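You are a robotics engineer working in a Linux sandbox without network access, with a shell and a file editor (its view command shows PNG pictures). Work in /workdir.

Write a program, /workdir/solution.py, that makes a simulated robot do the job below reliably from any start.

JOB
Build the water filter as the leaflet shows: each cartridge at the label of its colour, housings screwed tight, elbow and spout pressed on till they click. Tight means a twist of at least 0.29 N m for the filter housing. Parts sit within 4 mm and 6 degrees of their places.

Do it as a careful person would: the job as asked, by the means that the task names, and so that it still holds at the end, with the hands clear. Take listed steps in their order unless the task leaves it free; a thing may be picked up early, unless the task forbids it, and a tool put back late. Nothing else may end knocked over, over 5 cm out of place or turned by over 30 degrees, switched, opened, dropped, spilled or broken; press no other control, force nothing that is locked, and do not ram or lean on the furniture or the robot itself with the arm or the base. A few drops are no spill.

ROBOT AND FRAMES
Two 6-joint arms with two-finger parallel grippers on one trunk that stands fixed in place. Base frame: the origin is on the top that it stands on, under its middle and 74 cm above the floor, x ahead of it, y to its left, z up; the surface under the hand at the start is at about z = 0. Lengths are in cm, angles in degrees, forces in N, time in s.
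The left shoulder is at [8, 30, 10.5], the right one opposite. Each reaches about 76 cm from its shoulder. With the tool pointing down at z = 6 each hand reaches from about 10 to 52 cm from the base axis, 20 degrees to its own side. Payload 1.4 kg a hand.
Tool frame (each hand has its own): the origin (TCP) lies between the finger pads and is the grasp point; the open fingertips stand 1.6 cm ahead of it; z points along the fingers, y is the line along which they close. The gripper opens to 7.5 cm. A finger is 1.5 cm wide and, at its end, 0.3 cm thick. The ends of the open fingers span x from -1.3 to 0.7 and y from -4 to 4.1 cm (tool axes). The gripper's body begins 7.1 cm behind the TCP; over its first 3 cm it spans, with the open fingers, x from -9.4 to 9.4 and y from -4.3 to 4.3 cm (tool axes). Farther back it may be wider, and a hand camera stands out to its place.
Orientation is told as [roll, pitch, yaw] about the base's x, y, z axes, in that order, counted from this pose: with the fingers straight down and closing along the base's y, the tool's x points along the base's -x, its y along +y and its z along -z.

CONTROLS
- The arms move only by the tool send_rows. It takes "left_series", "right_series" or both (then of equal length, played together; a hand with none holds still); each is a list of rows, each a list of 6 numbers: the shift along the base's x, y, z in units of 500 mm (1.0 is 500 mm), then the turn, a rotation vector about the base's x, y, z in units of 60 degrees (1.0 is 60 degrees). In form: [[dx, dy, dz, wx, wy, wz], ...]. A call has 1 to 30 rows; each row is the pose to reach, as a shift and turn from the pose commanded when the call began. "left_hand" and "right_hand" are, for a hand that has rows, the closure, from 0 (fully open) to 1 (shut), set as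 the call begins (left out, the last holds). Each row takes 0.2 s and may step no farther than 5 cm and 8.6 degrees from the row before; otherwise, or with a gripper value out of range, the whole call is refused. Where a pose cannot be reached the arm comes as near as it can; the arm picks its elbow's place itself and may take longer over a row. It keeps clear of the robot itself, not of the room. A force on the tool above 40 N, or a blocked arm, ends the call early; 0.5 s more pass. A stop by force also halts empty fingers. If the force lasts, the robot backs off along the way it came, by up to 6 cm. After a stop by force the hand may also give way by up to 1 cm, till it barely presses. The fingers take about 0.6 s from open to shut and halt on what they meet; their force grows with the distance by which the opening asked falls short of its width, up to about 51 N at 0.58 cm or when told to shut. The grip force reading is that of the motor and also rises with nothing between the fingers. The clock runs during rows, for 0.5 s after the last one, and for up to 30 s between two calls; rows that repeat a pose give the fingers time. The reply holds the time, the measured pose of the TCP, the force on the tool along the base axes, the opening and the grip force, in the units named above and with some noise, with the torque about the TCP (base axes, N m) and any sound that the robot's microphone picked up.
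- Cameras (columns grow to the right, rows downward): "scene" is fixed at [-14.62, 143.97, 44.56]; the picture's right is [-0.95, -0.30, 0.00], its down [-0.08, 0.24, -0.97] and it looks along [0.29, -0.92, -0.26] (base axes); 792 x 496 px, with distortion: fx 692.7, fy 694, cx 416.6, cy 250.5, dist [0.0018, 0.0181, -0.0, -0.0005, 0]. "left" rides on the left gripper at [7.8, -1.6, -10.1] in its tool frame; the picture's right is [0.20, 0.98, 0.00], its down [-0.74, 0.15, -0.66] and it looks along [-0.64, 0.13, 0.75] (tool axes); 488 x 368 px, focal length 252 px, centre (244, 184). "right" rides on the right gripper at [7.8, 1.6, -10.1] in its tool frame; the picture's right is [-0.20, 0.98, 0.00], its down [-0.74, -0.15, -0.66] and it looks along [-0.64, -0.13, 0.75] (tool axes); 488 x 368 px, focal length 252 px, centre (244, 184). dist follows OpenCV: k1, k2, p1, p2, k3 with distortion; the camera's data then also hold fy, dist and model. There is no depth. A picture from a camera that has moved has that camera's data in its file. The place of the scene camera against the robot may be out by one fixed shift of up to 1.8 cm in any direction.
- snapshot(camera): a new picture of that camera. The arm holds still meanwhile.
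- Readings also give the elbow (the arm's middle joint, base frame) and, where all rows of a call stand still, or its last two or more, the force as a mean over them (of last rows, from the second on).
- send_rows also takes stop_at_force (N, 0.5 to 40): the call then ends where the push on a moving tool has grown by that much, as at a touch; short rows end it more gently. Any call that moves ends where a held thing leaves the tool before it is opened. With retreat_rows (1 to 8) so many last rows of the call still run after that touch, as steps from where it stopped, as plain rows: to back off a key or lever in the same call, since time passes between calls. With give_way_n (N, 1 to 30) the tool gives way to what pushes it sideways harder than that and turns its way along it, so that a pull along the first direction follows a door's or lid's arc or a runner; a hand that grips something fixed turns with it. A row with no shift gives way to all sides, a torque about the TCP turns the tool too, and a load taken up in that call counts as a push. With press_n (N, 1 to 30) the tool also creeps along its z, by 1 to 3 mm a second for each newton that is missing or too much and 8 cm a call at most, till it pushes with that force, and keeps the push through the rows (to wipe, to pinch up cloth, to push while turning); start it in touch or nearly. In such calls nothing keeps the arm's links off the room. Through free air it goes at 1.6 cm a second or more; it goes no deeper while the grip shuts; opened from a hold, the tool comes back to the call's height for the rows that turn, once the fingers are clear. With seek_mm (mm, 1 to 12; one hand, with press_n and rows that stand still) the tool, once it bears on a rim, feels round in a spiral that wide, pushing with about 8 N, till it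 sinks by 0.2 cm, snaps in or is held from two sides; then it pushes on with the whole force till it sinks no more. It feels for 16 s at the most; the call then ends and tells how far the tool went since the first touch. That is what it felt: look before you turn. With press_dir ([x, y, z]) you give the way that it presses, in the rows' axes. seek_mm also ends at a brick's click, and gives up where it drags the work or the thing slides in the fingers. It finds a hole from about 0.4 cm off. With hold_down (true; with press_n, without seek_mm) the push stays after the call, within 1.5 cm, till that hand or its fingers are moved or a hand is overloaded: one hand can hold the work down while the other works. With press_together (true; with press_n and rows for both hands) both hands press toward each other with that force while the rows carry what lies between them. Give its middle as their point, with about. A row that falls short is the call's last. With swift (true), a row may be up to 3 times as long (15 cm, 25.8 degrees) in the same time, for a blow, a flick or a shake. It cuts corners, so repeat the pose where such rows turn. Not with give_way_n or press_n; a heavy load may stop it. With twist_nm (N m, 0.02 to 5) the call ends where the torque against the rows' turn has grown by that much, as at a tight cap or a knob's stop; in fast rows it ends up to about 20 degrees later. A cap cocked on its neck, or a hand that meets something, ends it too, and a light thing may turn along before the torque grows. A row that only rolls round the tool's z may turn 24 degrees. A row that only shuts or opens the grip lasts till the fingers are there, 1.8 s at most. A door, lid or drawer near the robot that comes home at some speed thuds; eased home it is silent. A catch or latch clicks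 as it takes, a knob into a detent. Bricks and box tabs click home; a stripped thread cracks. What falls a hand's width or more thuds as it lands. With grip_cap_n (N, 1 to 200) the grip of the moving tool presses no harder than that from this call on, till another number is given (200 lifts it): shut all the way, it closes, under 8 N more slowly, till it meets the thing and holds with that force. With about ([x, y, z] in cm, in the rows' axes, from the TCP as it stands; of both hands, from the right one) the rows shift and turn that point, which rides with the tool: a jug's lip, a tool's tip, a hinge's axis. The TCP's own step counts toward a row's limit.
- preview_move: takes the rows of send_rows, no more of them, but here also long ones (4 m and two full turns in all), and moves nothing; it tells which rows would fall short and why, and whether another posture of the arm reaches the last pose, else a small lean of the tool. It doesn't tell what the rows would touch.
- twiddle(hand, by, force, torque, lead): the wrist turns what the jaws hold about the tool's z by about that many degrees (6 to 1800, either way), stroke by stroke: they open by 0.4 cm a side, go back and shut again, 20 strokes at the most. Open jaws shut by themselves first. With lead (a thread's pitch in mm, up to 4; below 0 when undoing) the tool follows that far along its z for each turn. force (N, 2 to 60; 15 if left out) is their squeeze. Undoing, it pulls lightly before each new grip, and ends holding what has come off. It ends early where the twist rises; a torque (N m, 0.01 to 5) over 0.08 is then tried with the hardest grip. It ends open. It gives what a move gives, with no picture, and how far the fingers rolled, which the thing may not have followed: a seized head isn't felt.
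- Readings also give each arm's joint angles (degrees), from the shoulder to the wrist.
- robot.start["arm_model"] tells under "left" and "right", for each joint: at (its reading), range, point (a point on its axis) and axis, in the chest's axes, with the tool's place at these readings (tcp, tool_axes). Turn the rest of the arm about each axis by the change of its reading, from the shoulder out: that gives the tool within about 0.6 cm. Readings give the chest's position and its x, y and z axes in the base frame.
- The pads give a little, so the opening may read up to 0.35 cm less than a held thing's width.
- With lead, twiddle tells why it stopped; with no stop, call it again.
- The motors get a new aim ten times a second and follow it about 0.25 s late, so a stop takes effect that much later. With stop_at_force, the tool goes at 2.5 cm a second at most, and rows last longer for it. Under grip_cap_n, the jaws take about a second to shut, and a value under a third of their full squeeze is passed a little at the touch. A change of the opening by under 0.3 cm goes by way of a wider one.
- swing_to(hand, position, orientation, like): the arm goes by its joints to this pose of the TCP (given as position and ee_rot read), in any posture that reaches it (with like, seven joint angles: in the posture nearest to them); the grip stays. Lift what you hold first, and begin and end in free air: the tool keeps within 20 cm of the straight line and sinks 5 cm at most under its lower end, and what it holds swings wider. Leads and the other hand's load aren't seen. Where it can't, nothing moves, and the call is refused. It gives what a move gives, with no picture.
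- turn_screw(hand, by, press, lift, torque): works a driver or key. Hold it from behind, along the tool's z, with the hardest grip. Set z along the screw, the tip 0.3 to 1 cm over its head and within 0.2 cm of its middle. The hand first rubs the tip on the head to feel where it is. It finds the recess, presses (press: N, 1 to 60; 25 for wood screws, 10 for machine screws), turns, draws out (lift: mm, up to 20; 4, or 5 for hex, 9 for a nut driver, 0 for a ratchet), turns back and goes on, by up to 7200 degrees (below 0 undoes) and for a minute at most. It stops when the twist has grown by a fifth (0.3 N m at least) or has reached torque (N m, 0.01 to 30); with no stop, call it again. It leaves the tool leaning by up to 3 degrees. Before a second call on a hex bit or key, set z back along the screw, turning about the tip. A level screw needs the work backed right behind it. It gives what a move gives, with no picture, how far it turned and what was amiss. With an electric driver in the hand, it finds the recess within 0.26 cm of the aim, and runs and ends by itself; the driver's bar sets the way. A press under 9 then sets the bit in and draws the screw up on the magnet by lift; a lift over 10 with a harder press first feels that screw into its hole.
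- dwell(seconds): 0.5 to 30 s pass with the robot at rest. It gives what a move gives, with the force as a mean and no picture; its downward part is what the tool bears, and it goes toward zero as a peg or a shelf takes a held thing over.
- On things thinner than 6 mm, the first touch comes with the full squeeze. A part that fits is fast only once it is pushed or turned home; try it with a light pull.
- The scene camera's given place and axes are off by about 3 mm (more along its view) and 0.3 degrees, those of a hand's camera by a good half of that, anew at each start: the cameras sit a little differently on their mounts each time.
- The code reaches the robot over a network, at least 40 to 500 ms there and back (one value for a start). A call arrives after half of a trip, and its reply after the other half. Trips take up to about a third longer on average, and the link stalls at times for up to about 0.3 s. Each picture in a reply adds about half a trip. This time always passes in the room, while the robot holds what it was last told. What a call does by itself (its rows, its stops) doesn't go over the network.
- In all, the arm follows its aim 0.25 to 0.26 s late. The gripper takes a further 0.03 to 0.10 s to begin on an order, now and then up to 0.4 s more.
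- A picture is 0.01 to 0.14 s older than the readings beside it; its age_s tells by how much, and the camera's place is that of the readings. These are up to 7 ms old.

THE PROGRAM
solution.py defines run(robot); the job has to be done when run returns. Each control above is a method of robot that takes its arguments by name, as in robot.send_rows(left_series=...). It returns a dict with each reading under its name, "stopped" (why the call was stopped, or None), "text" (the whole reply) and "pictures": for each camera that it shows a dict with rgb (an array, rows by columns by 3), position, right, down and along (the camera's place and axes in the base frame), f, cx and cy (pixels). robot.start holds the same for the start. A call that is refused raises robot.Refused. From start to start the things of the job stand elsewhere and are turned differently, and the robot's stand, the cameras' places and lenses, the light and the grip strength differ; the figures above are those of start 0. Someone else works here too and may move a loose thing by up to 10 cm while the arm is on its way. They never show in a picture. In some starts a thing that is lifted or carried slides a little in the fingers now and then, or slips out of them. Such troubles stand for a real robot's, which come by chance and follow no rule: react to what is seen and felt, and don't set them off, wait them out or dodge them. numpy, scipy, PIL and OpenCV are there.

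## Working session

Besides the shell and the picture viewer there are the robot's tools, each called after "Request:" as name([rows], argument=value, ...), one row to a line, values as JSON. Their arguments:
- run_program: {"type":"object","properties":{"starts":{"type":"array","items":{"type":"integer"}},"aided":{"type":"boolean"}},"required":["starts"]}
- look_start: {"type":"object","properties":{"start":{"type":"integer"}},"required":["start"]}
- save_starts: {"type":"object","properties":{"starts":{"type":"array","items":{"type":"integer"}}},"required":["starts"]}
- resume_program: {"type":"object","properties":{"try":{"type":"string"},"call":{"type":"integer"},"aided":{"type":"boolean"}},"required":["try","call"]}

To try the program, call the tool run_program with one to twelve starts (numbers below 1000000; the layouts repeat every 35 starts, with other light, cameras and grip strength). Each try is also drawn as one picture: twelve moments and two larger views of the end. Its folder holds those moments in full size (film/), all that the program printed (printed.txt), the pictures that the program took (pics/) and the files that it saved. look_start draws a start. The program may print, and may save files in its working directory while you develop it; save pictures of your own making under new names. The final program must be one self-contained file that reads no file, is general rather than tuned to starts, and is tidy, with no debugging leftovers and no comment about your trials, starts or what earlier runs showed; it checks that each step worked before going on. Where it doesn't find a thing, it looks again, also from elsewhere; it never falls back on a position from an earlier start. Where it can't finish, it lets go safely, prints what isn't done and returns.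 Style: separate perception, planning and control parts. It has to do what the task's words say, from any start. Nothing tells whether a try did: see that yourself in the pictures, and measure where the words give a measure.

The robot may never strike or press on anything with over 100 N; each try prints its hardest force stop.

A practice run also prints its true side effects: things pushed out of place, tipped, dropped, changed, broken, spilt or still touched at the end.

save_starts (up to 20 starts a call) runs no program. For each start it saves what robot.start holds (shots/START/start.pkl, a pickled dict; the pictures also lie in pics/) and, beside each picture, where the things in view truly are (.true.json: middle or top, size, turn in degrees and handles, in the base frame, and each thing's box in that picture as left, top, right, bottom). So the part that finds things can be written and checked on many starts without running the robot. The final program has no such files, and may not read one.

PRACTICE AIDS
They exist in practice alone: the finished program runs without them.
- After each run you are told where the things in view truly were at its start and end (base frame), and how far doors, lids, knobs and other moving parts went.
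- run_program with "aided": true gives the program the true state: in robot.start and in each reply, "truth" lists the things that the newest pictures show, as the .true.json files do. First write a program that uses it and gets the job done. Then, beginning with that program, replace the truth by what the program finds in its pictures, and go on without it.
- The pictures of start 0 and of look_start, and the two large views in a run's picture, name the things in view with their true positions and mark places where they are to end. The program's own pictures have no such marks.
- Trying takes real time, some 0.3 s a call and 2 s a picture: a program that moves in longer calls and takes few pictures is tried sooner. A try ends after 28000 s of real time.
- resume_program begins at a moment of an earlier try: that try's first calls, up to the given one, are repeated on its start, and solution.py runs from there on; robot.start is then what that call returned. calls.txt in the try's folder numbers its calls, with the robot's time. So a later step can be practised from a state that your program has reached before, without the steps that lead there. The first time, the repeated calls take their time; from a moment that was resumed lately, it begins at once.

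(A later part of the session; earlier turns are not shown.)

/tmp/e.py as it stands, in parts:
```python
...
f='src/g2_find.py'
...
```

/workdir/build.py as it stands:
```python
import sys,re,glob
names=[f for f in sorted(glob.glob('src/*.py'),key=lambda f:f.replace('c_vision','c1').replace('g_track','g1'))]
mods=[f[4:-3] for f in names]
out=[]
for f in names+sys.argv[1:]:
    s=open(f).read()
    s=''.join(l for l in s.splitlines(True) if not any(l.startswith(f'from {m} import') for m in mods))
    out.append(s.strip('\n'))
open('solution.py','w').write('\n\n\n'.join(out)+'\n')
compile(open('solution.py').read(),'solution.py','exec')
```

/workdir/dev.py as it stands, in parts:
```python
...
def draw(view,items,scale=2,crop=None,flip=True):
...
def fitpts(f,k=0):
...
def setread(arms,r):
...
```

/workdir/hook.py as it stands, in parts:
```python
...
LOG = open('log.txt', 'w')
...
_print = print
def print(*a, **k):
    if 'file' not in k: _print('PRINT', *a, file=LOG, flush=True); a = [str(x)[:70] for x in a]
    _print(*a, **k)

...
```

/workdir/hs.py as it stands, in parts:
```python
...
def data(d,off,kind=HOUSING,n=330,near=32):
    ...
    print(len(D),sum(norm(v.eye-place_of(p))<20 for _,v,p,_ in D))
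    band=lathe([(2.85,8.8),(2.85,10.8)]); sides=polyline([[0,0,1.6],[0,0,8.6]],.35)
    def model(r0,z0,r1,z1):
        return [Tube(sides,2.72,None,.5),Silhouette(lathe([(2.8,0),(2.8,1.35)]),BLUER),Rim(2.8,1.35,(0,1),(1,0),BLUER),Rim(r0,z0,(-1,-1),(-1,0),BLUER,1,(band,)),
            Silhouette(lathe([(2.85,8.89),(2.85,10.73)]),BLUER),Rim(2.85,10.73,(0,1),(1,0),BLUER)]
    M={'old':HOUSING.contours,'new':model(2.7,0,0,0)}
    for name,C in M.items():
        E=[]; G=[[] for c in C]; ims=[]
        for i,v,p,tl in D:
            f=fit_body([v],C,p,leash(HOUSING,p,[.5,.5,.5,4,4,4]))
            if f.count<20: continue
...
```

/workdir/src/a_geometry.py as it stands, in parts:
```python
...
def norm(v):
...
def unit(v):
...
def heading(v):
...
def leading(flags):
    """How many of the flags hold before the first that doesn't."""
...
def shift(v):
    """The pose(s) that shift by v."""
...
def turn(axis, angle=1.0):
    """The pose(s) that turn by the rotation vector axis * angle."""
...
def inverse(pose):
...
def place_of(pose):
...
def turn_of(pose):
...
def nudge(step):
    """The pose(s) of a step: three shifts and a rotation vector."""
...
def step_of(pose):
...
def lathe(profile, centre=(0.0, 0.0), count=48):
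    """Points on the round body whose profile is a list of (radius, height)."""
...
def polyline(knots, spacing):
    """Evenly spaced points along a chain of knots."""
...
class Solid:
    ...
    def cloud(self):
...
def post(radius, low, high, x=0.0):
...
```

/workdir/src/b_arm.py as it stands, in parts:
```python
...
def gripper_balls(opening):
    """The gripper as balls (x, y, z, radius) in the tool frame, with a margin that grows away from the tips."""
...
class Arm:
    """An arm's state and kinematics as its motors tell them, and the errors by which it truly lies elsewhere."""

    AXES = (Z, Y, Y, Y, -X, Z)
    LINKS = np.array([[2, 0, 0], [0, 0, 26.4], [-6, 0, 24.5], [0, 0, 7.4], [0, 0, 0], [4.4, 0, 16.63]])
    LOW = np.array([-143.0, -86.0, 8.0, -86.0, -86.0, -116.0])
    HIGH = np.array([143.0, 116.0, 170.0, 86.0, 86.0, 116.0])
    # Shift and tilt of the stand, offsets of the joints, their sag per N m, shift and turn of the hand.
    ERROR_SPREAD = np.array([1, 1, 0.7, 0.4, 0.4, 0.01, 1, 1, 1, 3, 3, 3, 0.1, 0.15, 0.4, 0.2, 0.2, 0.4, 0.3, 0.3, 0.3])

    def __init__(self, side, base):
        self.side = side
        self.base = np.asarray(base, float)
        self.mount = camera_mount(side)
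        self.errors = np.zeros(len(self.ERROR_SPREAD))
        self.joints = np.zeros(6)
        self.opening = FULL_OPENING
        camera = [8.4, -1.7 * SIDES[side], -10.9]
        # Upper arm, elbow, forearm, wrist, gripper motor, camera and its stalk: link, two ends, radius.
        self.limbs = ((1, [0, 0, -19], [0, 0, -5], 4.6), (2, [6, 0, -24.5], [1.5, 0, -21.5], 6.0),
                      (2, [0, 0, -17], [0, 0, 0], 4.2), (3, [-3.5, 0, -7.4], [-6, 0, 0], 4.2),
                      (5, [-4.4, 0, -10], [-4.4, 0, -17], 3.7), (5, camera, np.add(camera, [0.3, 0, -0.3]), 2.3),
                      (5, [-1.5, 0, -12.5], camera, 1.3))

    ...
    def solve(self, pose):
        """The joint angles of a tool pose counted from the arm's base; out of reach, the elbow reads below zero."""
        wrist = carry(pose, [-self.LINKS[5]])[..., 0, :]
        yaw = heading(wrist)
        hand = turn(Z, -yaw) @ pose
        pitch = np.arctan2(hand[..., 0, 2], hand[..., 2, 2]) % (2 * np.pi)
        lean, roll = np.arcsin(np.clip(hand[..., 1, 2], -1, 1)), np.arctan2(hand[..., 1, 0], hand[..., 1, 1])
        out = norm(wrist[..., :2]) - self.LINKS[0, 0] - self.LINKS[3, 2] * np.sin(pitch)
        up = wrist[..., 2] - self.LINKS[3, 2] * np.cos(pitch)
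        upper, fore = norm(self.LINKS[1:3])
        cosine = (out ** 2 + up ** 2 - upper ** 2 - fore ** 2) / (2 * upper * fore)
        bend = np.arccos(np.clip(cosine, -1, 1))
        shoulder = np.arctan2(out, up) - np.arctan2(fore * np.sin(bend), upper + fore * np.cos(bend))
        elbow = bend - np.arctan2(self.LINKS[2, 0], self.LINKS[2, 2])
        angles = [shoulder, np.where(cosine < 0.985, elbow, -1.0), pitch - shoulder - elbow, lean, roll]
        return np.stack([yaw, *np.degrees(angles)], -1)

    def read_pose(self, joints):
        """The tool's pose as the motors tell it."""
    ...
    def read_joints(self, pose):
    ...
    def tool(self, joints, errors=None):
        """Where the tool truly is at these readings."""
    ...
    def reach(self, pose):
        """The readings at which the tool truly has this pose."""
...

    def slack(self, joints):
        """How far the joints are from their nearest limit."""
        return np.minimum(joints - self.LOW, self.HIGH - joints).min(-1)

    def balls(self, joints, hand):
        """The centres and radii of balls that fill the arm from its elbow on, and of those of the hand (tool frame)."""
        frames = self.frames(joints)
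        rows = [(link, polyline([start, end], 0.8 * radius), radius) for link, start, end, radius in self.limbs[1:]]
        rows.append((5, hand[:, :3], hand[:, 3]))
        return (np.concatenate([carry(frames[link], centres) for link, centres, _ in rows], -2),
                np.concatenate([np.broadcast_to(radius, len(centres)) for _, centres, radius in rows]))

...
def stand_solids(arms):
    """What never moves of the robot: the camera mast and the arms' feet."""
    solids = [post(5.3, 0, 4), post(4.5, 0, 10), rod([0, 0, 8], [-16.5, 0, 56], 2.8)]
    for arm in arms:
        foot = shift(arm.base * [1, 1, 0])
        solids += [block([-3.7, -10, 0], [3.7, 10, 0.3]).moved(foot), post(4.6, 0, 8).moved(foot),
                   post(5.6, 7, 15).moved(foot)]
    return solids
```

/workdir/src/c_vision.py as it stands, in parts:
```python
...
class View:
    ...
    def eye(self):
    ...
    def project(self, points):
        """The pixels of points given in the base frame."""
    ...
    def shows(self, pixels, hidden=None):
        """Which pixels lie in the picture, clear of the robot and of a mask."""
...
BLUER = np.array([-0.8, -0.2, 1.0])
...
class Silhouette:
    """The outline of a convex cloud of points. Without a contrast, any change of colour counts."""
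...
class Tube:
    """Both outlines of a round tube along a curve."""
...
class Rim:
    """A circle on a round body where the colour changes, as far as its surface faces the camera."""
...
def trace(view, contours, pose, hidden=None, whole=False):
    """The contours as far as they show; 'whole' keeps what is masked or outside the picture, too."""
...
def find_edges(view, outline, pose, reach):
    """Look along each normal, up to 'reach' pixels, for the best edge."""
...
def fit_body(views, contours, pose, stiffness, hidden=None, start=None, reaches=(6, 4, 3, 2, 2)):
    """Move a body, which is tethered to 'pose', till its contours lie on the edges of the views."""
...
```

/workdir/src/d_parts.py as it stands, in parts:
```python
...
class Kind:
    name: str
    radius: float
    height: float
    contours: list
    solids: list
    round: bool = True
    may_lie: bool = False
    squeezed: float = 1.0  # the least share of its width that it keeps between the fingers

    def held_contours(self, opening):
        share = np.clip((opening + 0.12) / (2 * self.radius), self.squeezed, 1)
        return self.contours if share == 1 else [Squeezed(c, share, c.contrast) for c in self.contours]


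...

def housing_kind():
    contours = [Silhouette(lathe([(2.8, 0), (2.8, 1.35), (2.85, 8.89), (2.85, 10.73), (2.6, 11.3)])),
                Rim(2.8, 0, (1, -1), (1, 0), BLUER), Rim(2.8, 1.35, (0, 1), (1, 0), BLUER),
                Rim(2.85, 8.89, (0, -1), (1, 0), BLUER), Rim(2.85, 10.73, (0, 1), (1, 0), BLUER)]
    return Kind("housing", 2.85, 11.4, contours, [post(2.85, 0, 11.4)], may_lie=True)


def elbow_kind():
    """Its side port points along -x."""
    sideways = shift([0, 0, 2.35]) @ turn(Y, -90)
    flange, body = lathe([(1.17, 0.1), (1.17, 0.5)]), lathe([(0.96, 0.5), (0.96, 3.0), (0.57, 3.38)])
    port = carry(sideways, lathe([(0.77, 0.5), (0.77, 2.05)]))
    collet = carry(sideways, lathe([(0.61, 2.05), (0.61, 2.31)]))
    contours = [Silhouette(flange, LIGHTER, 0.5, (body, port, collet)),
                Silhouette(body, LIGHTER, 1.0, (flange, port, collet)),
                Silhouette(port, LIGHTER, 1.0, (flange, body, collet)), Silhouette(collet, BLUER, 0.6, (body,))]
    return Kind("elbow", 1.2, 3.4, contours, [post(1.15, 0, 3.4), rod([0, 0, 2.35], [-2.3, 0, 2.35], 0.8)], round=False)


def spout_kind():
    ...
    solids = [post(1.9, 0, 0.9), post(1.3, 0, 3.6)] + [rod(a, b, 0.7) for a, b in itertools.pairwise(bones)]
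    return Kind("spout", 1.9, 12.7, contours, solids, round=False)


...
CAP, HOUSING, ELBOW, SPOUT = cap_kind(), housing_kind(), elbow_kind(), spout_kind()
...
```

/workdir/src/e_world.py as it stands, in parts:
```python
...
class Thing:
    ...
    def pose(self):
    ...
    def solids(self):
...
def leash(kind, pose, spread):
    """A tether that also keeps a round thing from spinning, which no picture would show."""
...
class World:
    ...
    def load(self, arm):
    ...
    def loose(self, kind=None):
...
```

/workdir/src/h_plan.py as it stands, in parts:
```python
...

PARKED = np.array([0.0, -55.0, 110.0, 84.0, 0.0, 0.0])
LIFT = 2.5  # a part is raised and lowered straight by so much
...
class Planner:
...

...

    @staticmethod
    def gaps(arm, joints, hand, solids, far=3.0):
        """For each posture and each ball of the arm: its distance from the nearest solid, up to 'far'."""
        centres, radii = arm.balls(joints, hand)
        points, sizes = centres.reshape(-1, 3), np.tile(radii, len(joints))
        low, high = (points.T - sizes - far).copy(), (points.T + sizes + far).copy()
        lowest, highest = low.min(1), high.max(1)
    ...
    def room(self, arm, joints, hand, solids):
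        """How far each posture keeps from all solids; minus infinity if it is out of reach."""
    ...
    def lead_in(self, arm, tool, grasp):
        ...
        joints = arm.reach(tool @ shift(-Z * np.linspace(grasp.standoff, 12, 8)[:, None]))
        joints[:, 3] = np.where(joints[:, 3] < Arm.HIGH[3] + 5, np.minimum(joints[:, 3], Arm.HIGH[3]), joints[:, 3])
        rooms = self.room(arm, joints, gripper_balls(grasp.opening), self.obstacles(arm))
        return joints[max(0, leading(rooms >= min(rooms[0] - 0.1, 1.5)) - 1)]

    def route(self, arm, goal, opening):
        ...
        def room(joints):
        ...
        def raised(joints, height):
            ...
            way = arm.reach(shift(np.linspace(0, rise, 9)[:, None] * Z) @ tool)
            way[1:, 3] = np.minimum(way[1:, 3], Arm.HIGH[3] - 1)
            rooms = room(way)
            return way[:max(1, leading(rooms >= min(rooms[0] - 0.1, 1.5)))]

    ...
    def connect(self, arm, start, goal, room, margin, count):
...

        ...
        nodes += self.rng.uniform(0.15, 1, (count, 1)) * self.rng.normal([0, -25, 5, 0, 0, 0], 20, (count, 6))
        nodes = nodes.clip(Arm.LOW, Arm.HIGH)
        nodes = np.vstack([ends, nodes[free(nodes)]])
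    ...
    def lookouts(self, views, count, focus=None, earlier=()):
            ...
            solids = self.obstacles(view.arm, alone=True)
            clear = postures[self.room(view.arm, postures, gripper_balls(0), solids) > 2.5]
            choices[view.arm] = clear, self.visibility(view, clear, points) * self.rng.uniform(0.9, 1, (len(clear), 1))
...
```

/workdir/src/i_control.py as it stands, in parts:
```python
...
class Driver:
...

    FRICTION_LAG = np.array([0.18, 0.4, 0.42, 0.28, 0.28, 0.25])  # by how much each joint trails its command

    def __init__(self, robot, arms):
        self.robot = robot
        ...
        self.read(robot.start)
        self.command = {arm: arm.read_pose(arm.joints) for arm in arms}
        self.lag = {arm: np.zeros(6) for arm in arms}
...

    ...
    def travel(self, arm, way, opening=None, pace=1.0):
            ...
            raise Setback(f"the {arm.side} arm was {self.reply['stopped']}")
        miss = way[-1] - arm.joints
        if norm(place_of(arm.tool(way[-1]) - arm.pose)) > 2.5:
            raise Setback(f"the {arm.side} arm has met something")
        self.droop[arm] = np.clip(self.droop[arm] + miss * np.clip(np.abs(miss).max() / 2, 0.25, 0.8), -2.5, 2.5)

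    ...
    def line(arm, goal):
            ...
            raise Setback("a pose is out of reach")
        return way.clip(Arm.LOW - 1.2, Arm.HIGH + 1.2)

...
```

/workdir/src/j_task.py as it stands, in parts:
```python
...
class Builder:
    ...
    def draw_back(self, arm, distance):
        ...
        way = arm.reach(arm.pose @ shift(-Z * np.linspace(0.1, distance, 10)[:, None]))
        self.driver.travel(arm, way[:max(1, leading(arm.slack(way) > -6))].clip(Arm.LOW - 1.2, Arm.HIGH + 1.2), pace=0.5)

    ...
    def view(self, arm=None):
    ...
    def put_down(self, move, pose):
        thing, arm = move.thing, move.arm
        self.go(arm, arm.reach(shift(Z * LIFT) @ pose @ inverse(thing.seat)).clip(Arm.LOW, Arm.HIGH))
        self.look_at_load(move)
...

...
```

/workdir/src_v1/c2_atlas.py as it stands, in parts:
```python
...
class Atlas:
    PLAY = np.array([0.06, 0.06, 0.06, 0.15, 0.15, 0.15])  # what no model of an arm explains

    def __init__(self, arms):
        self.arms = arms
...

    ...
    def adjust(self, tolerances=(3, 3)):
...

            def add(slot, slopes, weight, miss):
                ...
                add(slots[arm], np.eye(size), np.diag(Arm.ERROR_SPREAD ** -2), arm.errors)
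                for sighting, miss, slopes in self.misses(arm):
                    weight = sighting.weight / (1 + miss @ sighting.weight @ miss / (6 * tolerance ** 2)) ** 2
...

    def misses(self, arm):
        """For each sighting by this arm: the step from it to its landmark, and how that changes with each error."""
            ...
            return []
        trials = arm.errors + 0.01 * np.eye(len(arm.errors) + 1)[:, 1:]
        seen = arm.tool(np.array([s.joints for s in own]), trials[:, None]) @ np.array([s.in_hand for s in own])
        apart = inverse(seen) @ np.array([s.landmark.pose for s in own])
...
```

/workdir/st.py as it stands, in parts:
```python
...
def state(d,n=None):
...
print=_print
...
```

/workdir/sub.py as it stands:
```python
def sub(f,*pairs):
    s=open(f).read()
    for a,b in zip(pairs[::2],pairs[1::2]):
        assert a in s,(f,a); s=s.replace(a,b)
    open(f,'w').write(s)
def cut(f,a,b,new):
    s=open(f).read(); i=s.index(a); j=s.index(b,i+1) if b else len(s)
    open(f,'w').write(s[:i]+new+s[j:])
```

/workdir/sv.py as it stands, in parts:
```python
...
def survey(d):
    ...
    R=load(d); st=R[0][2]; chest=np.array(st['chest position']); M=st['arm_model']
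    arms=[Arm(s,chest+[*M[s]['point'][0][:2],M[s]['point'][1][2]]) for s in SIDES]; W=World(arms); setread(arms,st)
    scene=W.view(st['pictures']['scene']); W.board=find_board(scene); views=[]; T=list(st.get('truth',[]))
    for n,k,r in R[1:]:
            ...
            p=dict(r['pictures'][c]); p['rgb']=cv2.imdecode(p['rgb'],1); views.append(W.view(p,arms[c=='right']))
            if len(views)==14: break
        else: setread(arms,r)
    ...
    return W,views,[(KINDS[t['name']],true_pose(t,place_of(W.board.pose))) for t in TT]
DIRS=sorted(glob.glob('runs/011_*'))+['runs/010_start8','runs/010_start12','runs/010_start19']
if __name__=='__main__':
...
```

View /workdir/v/a.png

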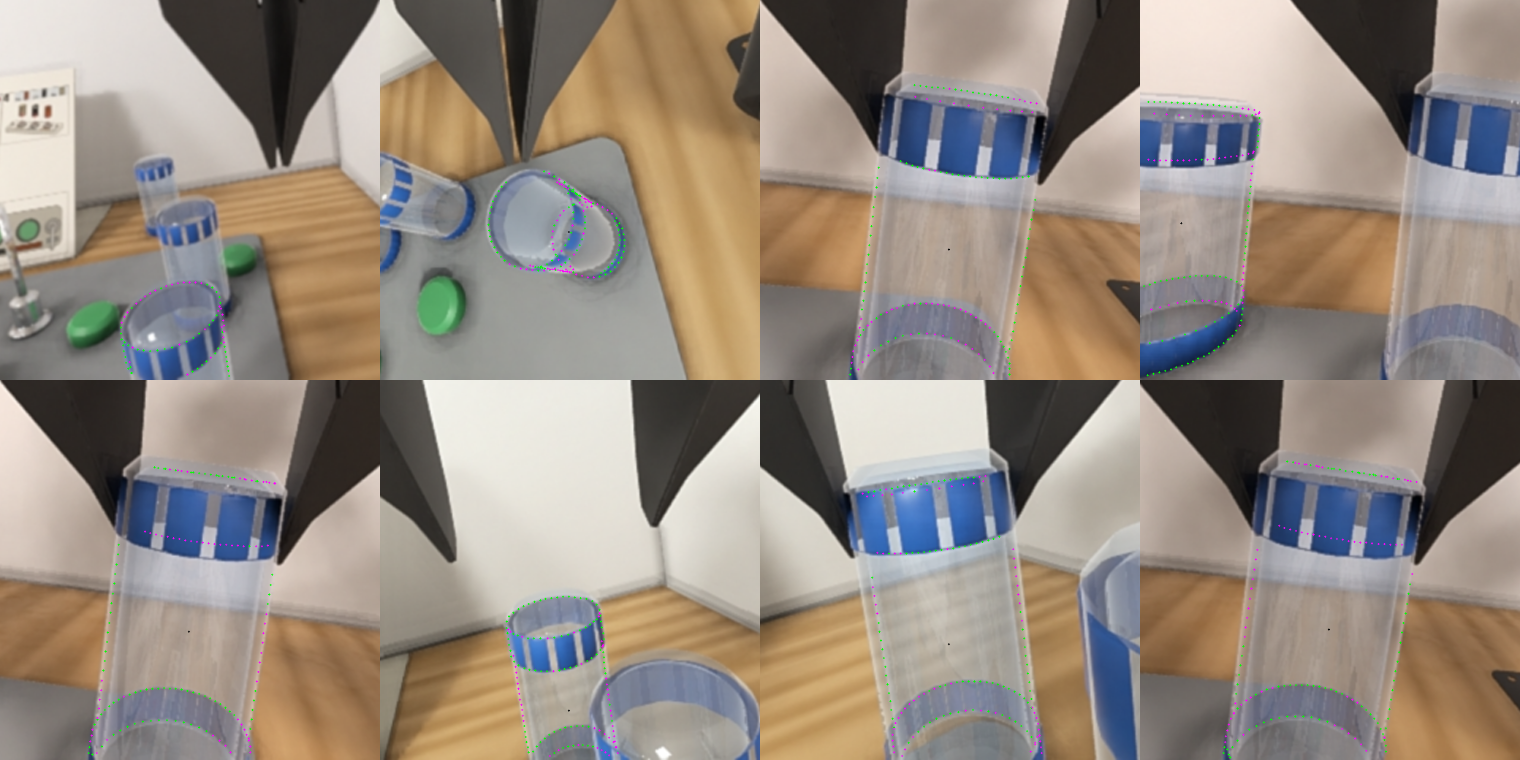

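```bash
cd /workdir && python - <<'E'
from sub import *
cut('hs.py','    def model','    for name,C','''    def model(r0,k,top):
        return [Silhouette(lathe([(2.75,0),(2.75,10.8),(2.6,11.3)]),None,.5) if top else Tube(sides,2.72,None,.5),
            Rim(2.8,0,(1,-1),(1,0),k*BLUER),Rim(2.8,1.35,(0,1),(1,0),k*BLUER),Rim(2.85,8.89,(0,-1),(1,0),k*BLUER),Rim(2.85,10.73,(0,1),(1,0),k*BLUER),
            Rim(r0,0,(-1,-1),(-1,0),BLUER,1,(band,)),Rim(r0+.1,1.35,(1,1),(-1,0),BLUER,1,(band,))]
    M={'old':HOUSING.contours,'new':model(2.7,.3,1),'new2':model(2.7,.3,0)}
''')
sub('hs.py',"[.5,.5,.5,4,4,4]))","[.5,.5,.5,4,4,4]),reaches=(14,10,7,4,3,2,2))","sides=polyline([[0,0,1.6],[0,0,8.6]],.35)","sides=polyline([[0,0,.3],[0,0,10.5]],.35)")
E
python hs.py
```

```text
119 39
old 39 mean [ 0.17 -0.05 -0.43 -0.65  1.83  0.    0.68 16.9 ] sd [0.37 0.18 0.19 0.93 3.58 0.   0.09 0.56]
old 79 mean [ 0.5   0.06 -0.76 -0.51  4.56 -0.    0.72 26.16] sd [0.38 0.16 0.3  0.56 1.8  0.   0.09 4.28]
['-0.01/9893', '-0.00/662', '-0.02/714', '-0.03/1518', '-0.05/1490']
new 39 mean [ 0.67 -0.02 -0.28 -0.62  0.16 -0.    0.54 16.9 ] sd [0.57 0.19 0.3  0.94 2.2  0.   0.14 0.56]
new 79 mean [ 0.87  0.07 -0.68 -0.27  1.69  0.    0.52 26.16] sd [0.72 0.2  0.33 0.66 2.09 0.   0.08 4.28]
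['-0.02/9792', '-0.02/449', '-0.03/641', '-0.01/1190', '-0.03/1042', '-0.04/837', '-0.05/1618']
new2 37 mean [ 0.16 -0.04  0.01 -0.61 -1.5   0.    0.57 16.89] sd [0.31 0.15 0.21 0.61 1.42 0.   0.13 0.48]
new2 78 mean [ 0.07  0.06 -0.04 -0.34 -0.9   0.    0.56 26.09] sd [0.46 0.18 0.45 0.49 2.13 0.   0.11 4.26]
['-0.02/5605', '-0.04/443', '-0.02/635', '0.01/1207', '0.01/976', '-0.03/803', '-0.02/1669']
```

View /workdir/v/a.png

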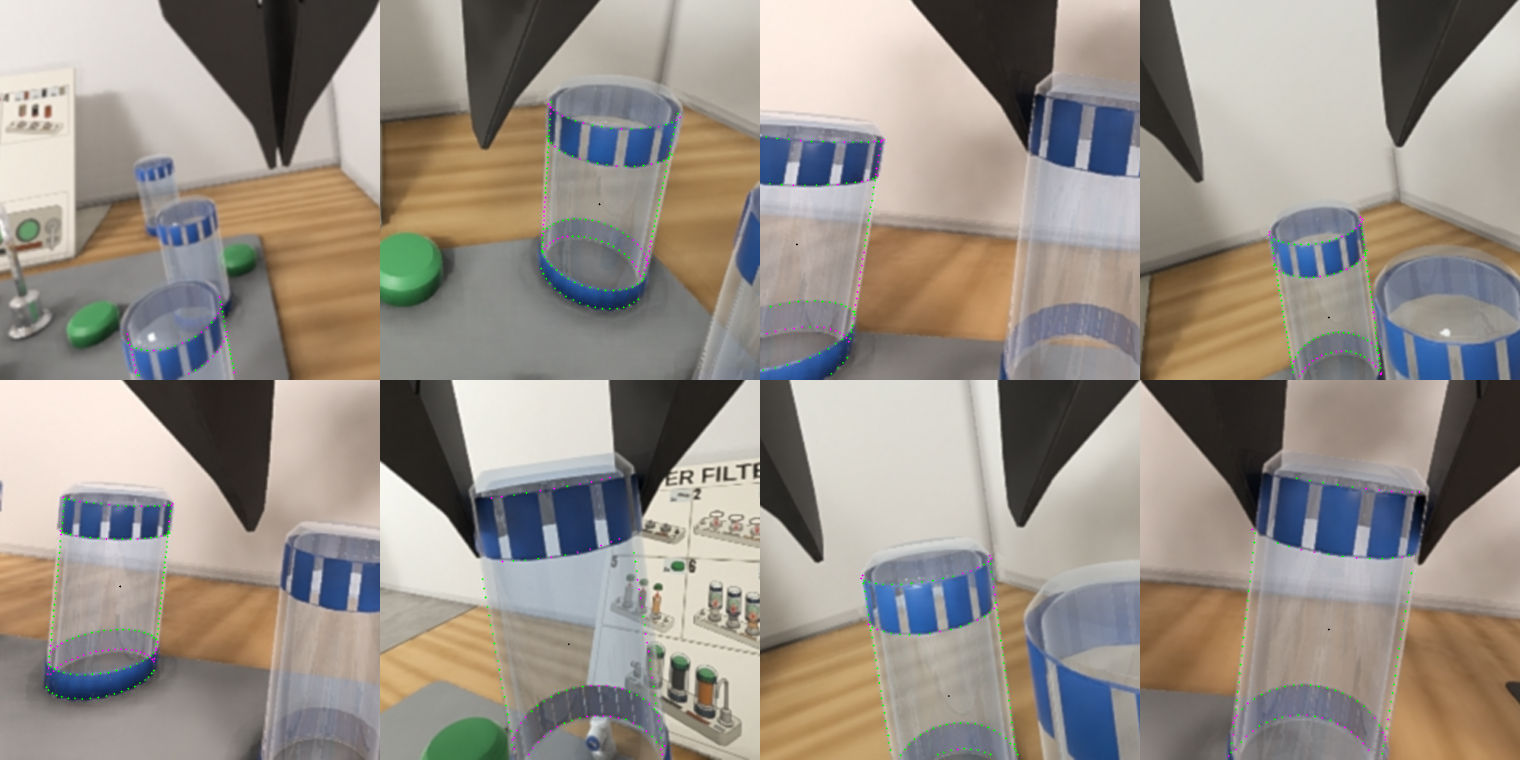

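```bash
cd /workdir && cat > q.py <<'E'
from hs import *
from dataclasses import replace
D=data('012_start3',[1.0,.1,-.05],near=40)+data('012_start9',[.45,-.05,0])[:45]+data('012_start6',[1.08,-.05,0],near=40)+data('012_start12',[-.53,.09,0],near=36)[:40]
band=lathe([(2.85,8.8),(2.85,10.8)]); sides=polyline([[0,0,1.6],[0,0,8.6]],.35); k=.3
C=[Tube(sides,2.72,None,.5),Rim(2.8,0,(1,-1),(1,0),k*BLUER),Rim(2.8,1.35,(0,1),(1,0),k*BLUER),Rim(2.85,8.89,(0,-1),(1,0),k*BLUER),Rim(2.85,10.73,(0,1),(1,0),k*BLUER),
   Rim(2.7,0,(-1,-1),(-1,0),BLUER,1,(band,)),Rim(2.8,1.35,(1,1),(-1,0),BLUER,1,(band,))]
P=[p for _,_,p,_ in D]; print(len(D)); probes=nudge(np.vstack([np.zeros(6),.01*np.eye(6)]))
for it in range(6):
    H=np.eye(14)/.15**2; g=np.zeros(14); S=[]; E=[]
    for n,(i,v,p,tl) in enumerate(D):
        K=leash(HOUSING,p,[.25,.25,.2,.5+tl+(p[2,3]>1),.5+tl+(p[2,3]>1),4]); f=fit_body([v],C,p,K,start=P[n],reaches=(12,8,5,3,2) if it==0 else (3,2)); P[n]=f.pose
        if f.count<25: continue
        S.append(f.support); Js=[];G=[];Wt=[]; ax=turn(Z,-heading(place_of(p)-v.eye))[:3,:3]; E.append([*ax@place_of(f.pose-p),*ax@turn_of(f.pose)])
        for j,c in enumerate(C):
            t=trace(v,[c],f.pose)
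            if not len(t.points): continue
            find_edges(v,t,f.pose,2.5); gp=t.gaps(v,f.pose@probes); J=np.zeros((20,len(t.points))); J[:6]=(gp[1:]-gp[0])/.01; p0=t.points
            for m,d in enumerate((unit(p0*[1,1,0]),Z)): t.points=p0+.01*d; J[6+2*j+m]=(t.gaps(v,f.pose)-gp[0])/.01
            Js.append(J);G.append(gp[0]);Wt.append(t.strengths*t.weights/(1+(gp[0]/.7)**2))
        J=np.hstack(Js);G=np.hstack(G);Wt=np.hstack(Wt); A=(J*Wt)@J.T; b=(J*Wt)@G; A[:6,:6]+=K; b[:6]+=K@step_of(inverse(p)@f.pose)
        Q=A[6:,:6]@inverse(A[:6,:6]); H+=A[6:,6:]-Q@A[:6,6:]; g+=b[6:]-Q@b[:6]
    d=-np.linalg.solve(H,g)
    for j,c in enumerate(C):
        c.radius+=d[2*j]
        if j: c.height+=d[2*j+1]
    print(len(S),f'{np.mean(S):.2f}',[(round(float(c.radius),2),round(float(getattr(c,'height',0)),2)) for c in C],np.mean(E,0),np.std(E,0))
E
python q.py
```

```text
127
109 0.48 [(2.73, 0.0), (2.77, 0.01), (2.77, 1.39), (2.77, 8.77), (2.8, 10.62), (2.73, -0.02), (2.82, 1.38)] [ 0.22  0.01 -0.06 -0.22 -0.37 -0.  ] [0.24 0.17 0.24 0.36 0.65 0.  ]
109 0.51 [(2.76, 0.0), (2.76, 0.0), (2.77, 1.39), (2.75, 8.74), (2.78, 10.59), (2.76, -0.06), (2.85, 1.36)] [ 0.05  0.01  0.02 -0.23 -0.12  0.  ] [0.22 0.17 0.22 0.37 0.58 0.  ]
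109 0.52 [(2.8, 0.0), (2.77, 0.01), (2.77, 1.39), (2.74, 8.73), (2.77, 10.58), (2.78, -0.09), (2.86, 1.34)] [ 0.03  0.01  0.04 -0.26 -0.1   0.  ] [0.21 0.17 0.21 0.33 0.53 0.  ]
109 0.54 [(2.81, 0.0), (2.76, 0.01), (2.76, 1.39), (2.73, 8.72), (2.76, 10.58), (2.8, -0.1), (2.87, 1.33)] [ 0.05  0.01  0.03 -0.26 -0.06  0.  ] [0.19 0.16 0.21 0.32 0.47 0.  ]
110 0.54 [(2.82, 0.0), (2.76, 0.0), (2.76, 1.39), (2.73, 8.72), (2.75, 10.57), (2.81, -0.11), (2.87, 1.33)] [ 0.06  0.01  0.01 -0.24 -0.04  0.  ] [0.19 0.16 0.2  0.32 0.44 0.  ]
110 0.54 [(2.82, 0.0), (2.76, 0.0), (2.76, 1.38), (2.72, 8.72), (2.75, 10.57), (2.81, -0.11), (2.87, 1.33)] [ 0.06  0.01  0.01 -0.24 -0.04  0.  ] [0.18 0.16 0.2  0.33 0.44 0.  ]
```

```bash
cd /workdir && python - <<'E'
from sub import *
sub('src/b_arm.py',
'''    LOW = np.array([-143.0, -86.0, 8.0, -86.0, -86.0, -116.0])''','''    LOW = np.array([-143.0, -86.0, 27.0, -86.0, -86.0, -116.0])''',
'''"""The joint angles of a tool pose counted from the arm's base; out of reach, the elbow reads below zero."""''','''"""The joint angles of a tool pose counted from the arm's base; out of reach, the arm is straight."""''',
'''        angles = [shoulder, np.where(cosine < 0.985, elbow, -1.0), pitch - shoulder - elbow, lean, roll]
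        return np.stack([yaw, *np.degrees(angles)], -1)''','''        return np.stack([yaw, *np.degrees([shoulder, elbow, pitch - shoulder - elbow, lean, roll])], -1)''')
cut('src/b_arm.py','    def slack','    def balls','''    def limits(self, joints):
        """The least and greatest readings near a posture; the joints' true angles have to be in range, too."""
        ahead = self.read_joints(self.tool(joints)) - joints
        return self.LOW + np.maximum(0, -ahead - 1.5), self.HIGH - np.maximum(0, ahead - 1.5)

    def within(self, joints, beyond=0.0):
        """The posture with each joint brought into its range, or to so far beyond it."""
        low, high = self.limits(joints)
        return np.clip(joints, low - beyond, high + beyond)

    def slack(self, joints):
        """How far the joints are from their nearest limit, and the wrist from the shoulder's upright axis."""
        low, high = self.limits(joints)
        pitches = np.radians(np.cumsum(joints[..., 1:4], -1))
        out = self.LINKS[0, 0] + np.sin(pitches) @ self.LINKS[1:4, 2] + np.cos(pitches) @ self.LINKS[1:4, 0]
        return np.minimum(np.minimum(joints - low, high - joints).min(-1), 3 * (out - 5.5))

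''')
sub('src/b_arm.py','''        self.joints = np.zeros(6)
''','''        self.joints = self.home = np.zeros(6)
''')
sub('src/c2_atlas.py','''                for sighting, miss, slopes in self.misses(arm):''','''                at_home = place_of(arm.tool(arm.home, self.trials(arm)) - arm.read_pose(arm.home))
                add(slots[arm], (at_home[1:] - at_home[0]) / 0.01, np.eye(3) / self.HOME_DOUBT ** 2, at_home[0])
                for sighting, miss, slopes in self.misses(arm):''',
'''    def misses(self, arm):''','''    @staticmethod
    def trials(arm):
        """The arm's errors as they are, and with each in turn a little greater."""
        return arm.errors + 0.01 * np.eye(len(arm.errors) + 1)[:, 1:]

    def misses(self, arm):''',
'''        trials = arm.errors + 0.01 * np.eye(len(arm.errors) + 1)[:, 1:]
        seen''','''        trials = self.trials(arm)
        seen''',
'''  # what no model of an arm explains
''','''  # what no model of an arm explains
    HOME_DOUBT = 0.3  # in its first posture, a tool lies about so far from where it is read
''')
sub('src/b_arm.py','ERROR_SPREAD = np.array([1, 1, 0.7, 0.4, 0.4, 0.01,','ERROR_SPREAD = np.array([1, 1, 0.7, 0.5, 0.5, 0.01,')
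sub('src/i_control.py','''        self.command = {arm''','''        for arm in arms:
            arm.home = arm.joints
        self.command = {arm''',
'''        miss = way[-1] - arm.joints
        if norm''','''        if norm''',
'''        self.droop[arm] = np.clip(self.droop[arm] + miss''','''        moved = arm.read_pose(arm.joints + np.eye(6))
        slopes = step_of(inverse(arm.read_pose(arm.joints)) @ moved) / self.SCATTER
        miss = np.linalg.solve(slopes @ slopes.T + 4 * np.eye(6), slopes @ slopes.T @ (way[-1] - arm.joints))
        self.droop[arm] = np.clip(self.droop[arm] + miss''',
'''  # by how much each joint trails its command
''','''  # by how much each joint trails its command
    SCATTER = np.array([0.05, 0.05, 0.05, 0.2, 0.2, 0.2])  # how far from its aim the tool comes to rest by chance
''','return way.clip(Arm.LOW - 1.2, Arm.HIGH + 1.2)','return arm.within(way, 1.2)')
sub('src/h_plan.py','PARKED = np.array([0.0, -55.0, 110.0, 84.0, 0.0, 0.0])','PARKED = np.array([0.0, -45.0, 110.0, 80.0, 0.0, 0.0])',
'''        joints[:, 3] = np.where(joints[:, 3] < Arm.HIGH[3] + 5, np.minimum(joints[:, 3], Arm.HIGH[3]), joints[:, 3])
''','''        joints = arm.within(joints[:max(1, leading(arm.slack(joints) > -3))])
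''','''            way[1:, 3] = np.minimum(way[1:, 3], Arm.HIGH[3] - 1)
''','''            way[1:, 3] = arm.within(way[1:], -1)[:, 3]
''','nodes = nodes.clip(Arm.LOW, Arm.HIGH)','nodes = arm.within(nodes.clip(Arm.LOW, Arm.HIGH))',
'''            clear = postures[self.room(view.arm, postures, gripper_balls(0), solids) > 2.5]''','''            clear = view.arm.within(postures)
            clear = clear[self.room(view.arm, clear, gripper_balls(0), solids) > 2.5]''')
sub('src/j_task.py','way[:max(1, leading(arm.slack(way) > -6))].clip(Arm.LOW - 1.2, Arm.HIGH + 1.2)','arm.within(way[:max(1, leading(arm.slack(way) > -6))], 1.2)',
'arm.reach(shift(Z * LIFT) @ pose @ inverse(thing.seat)).clip(Arm.LOW, Arm.HIGH)','arm.within(arm.reach(shift(Z * LIFT) @ pose @ inverse(thing.seat)))')
cut('src/d_parts.py','def housing_kind','def elbow_kind','''def housing_kind():
    """It is clear, so its blue foot and ribs show from inside as well."""
    ribs, deep_blue = (lathe([(2.8, 8.7), (2.8, 10.6)]),), 0.4 * BLUER
    contours = [Tube(polyline([1.6 * Z, 8.6 * Z], 0.35), 2.82, None, 0.4),
                Rim(2.76, 0, (1, -1), (1, 0), deep_blue), Rim(2.76, 1.38, (0, 1), (1, 0), deep_blue),
                Rim(2.73, 8.72, (0, -1), (1, 0), deep_blue), Rim(2.75, 10.57, (0, 1), (1, 0), deep_blue),
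                Rim(2.81, -0.1, (-1, -1), (-1, 0), BLUER, 0.4, ribs), Rim(2.87, 1.33, (1, 1), (-1, 0), BLUER, 0.5, ribs),
                Rim(2.8, 10.6, (1, 1), (-1, 1), BLUER, 0.3, (lathe([(2.5, 8.7), (2.5, 10.3)]),))]
    return Kind("housing", 2.85, 11.4, contours, [post(2.85, 0, 11.4)], may_lie=True, clarity=0.7)


''')
sub('src/d_parts.py','''    squeezed: float = 1.0  #''','''    clarity: float = 1.0  # the share of its contours that shows at best
    squeezed: float = 1.0  #''','''1.9, 12.7, contours, solids, round=False)''','''1.9, 12.7, contours, solids, round=False, clarity=0.8)''')
sub('sv.py',"if len(views)==14: break","if len(views)==(14 if d[5:8]<'012' else 16): break","W=World(arms); setread(arms,st)","W=World(arms); setread(arms,st)\n    for a in arms: a.home=a.joints","+['runs/010_start8'","+sorted(glob.glob('runs/012_*'))+['runs/010_start8'")
sub('hook.py',"""    if 'file' not in k: _print('PRINT', *a, file=LOG, flush=True); a = [str(x)[:70] for x in a]
    _print(*a, **k)""","""    if 'file' not in k: _print('PRINT', *a, file=LOG, flush=True)
    else: _print(*a, **k)""")
E
rm runs/*/cal.pkl; python sv.py runs/012_start9
```

```text
(no output)
```

View /workdir/v/a.png

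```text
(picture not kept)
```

```bash
cd /workdir && python build.py truthlib.py hook.py && cat shapefit.py && cat > q.py <<'E'
from st import *
from dev import setread,draw,fitpts
ims=[]; D=[]
for d in ('012_start3','012_start6','012_start12'):
    B=state(d,330); W=B.world; R=load('runs/'+d); t=W.loose(SPOUT)[0]; V=[]
    for i,(nm,k,r) in enumerate(R[:330]):
        if isinstance(r,str) or i==0: continue
        if nm!='snapshot': setread(B.arms,r); continue
        c=k['camera']
        if c=='scene': continue
        a=B.arms[c=='right']
        if norm(place_of(a.pose@a.mount)-t.middle)>32: continue
        p=dict(r['pictures'][c]); p['rgb']=cv2.imdecode(p['rgb'],1); v=W.view(p,a)
        sh=v.shows(v.project(np.vstack([s.cloud() for s in t.solids()]))).mean()
        if sh>.6 and all(norm(v.eye-o.eye)>5 for o in V): V.append(v)
    for v in sorted(V,key=lambda v:norm(v.eye-t.middle))[:6]:
        f=fit_body([v],SPOUT.contours,t.pose,leash(SPOUT,t.pose,[.3,.3,.2,.6,.6,8]),reaches=(9,6,4,3,2)); print(d,f'{f.support:.2f}',step_of(inverse(t.pose)@f.pose))
        ims.append(cv2.resize(draw(v,[((t.middle-2*t.pose[:3,1])[None],(0,0,0))]+fitpts(f),3,105),(380,380))); v.arm=None; D.append((vars(v),f.pose))
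pickle.dump(D,open('spoutviews.pkl','wb'))
ims=ims[::2][:8]; ims+=[ims[0]*0]*(8-len(ims)); cv2.imwrite('v/a.png',np.vstack([np.hstack(ims[:4]),np.hstack(ims[4:])])[...,::-1])
E
python q.py
```

```text
from dev import *
def shape_step(model,p,keys,items,reach,spread,prior=1.0):
    """items: (view,pose,hidden). joint GN step on shape params, poses marginalised"""
    Cs=[model(p)]+[model({**p,k:p[k]+.01}) for k in keys]
    probes=nudge(np.vstack([np.zeros(6),.01*np.eye(6)]))
    H=np.eye(len(keys))/prior**2; g=np.zeros(len(keys)); res=[[] for _ in Cs[0]]
    for v,T,hid in items:
        Js=[];Jp=[];r=[];w=[]
        for i,c in enumerate(Cs[0]):
            t=trace(v,[c],T,hid)
            if not len(t.points): continue
            find_edges(v,t,T,reach)
            G=t.gaps(v,T@probes)
            if isinstance(c,Silhouette):
                j=norm(t.points[:,None]-c.cloud).argmin(1); d=[C[i].cloud[j]-c.cloud[j] for C in Cs[1:]]
                if len(c.cloud)==4:
                    d=[x*(np.abs(t.points-c.cloud[j])<1e-6) for x in d]
            else:
                a=c.sample(v,T)[0]; j=norm(t.points[:,None]-a).argmin(1); d=[]
                for C in Cs[1:]:
                    b=C[i].sample(v,T)[0]; d.append(b[j]-a[j] if len(a)==len(b) else 0*a[j])
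            u=v.project(carry(T,t.points))
            Js.append(np.array([np.sum((v.project(carry(T,t.points+x))-u)*t.normals,1) for x in d]).T/.01)
            Jp.append((G[1:]-G[0]).T/.01); r.append(G[0]); w.append(t.weights*t.strengths/(1+(G[0]/(.3*reach))**2)); res[i]+=list(G[0][t.strengths>.5])
        if not r: continue
        Js,Jp,r,w=map(np.concatenate,(Js,Jp,r,w))
        A=np.linalg.inv(Jp.T*w@Jp+np.diag(np.array(spread,float)**-2)); B=Js.T*w@Jp
        H+=Js.T*w@Js-B@A@B.T; g+=Js.T*w@r-B@A@(Jp.T*w@r)
    d=-np.linalg.solve(H,g)
    return {**p,**{k:p[k]+x for k,x in zip(keys,d)}},res
def showp(p): print({k:round(float(v),3) for k,v in p.items()})
def showres(res): print(' '.join(f'{np.median(r):.2f}/{1.48*np.median(np.abs(r-np.median(r))):.2f}' if len(r) else '-' for r in res))
012_start3 0.80 [ 0.15  0.04  0.01 -0.33  0.    0.01]
012_start3 0.80 [-0.07  0.05 -0.13 -0.34  0.22  1.26]
012_start3 0.81 [ 0.05  0.07 -0.15 -0.37  0.21  0.5 ]
012_start3 0.35 [-0.1   0.26  0.01 -0.46 -0.09 -2.72]
012_start6 0.69 [ 0.32 -0.01 -0.23 -0.26 -0.93 13.31]
012_start12 0.84 [-0.17  0.04 -0.04 -0.06 -0.14  1.17]
012_start12 0.71 [-0.    0.11 -0.15  0.35 -0.42  3.71]
```

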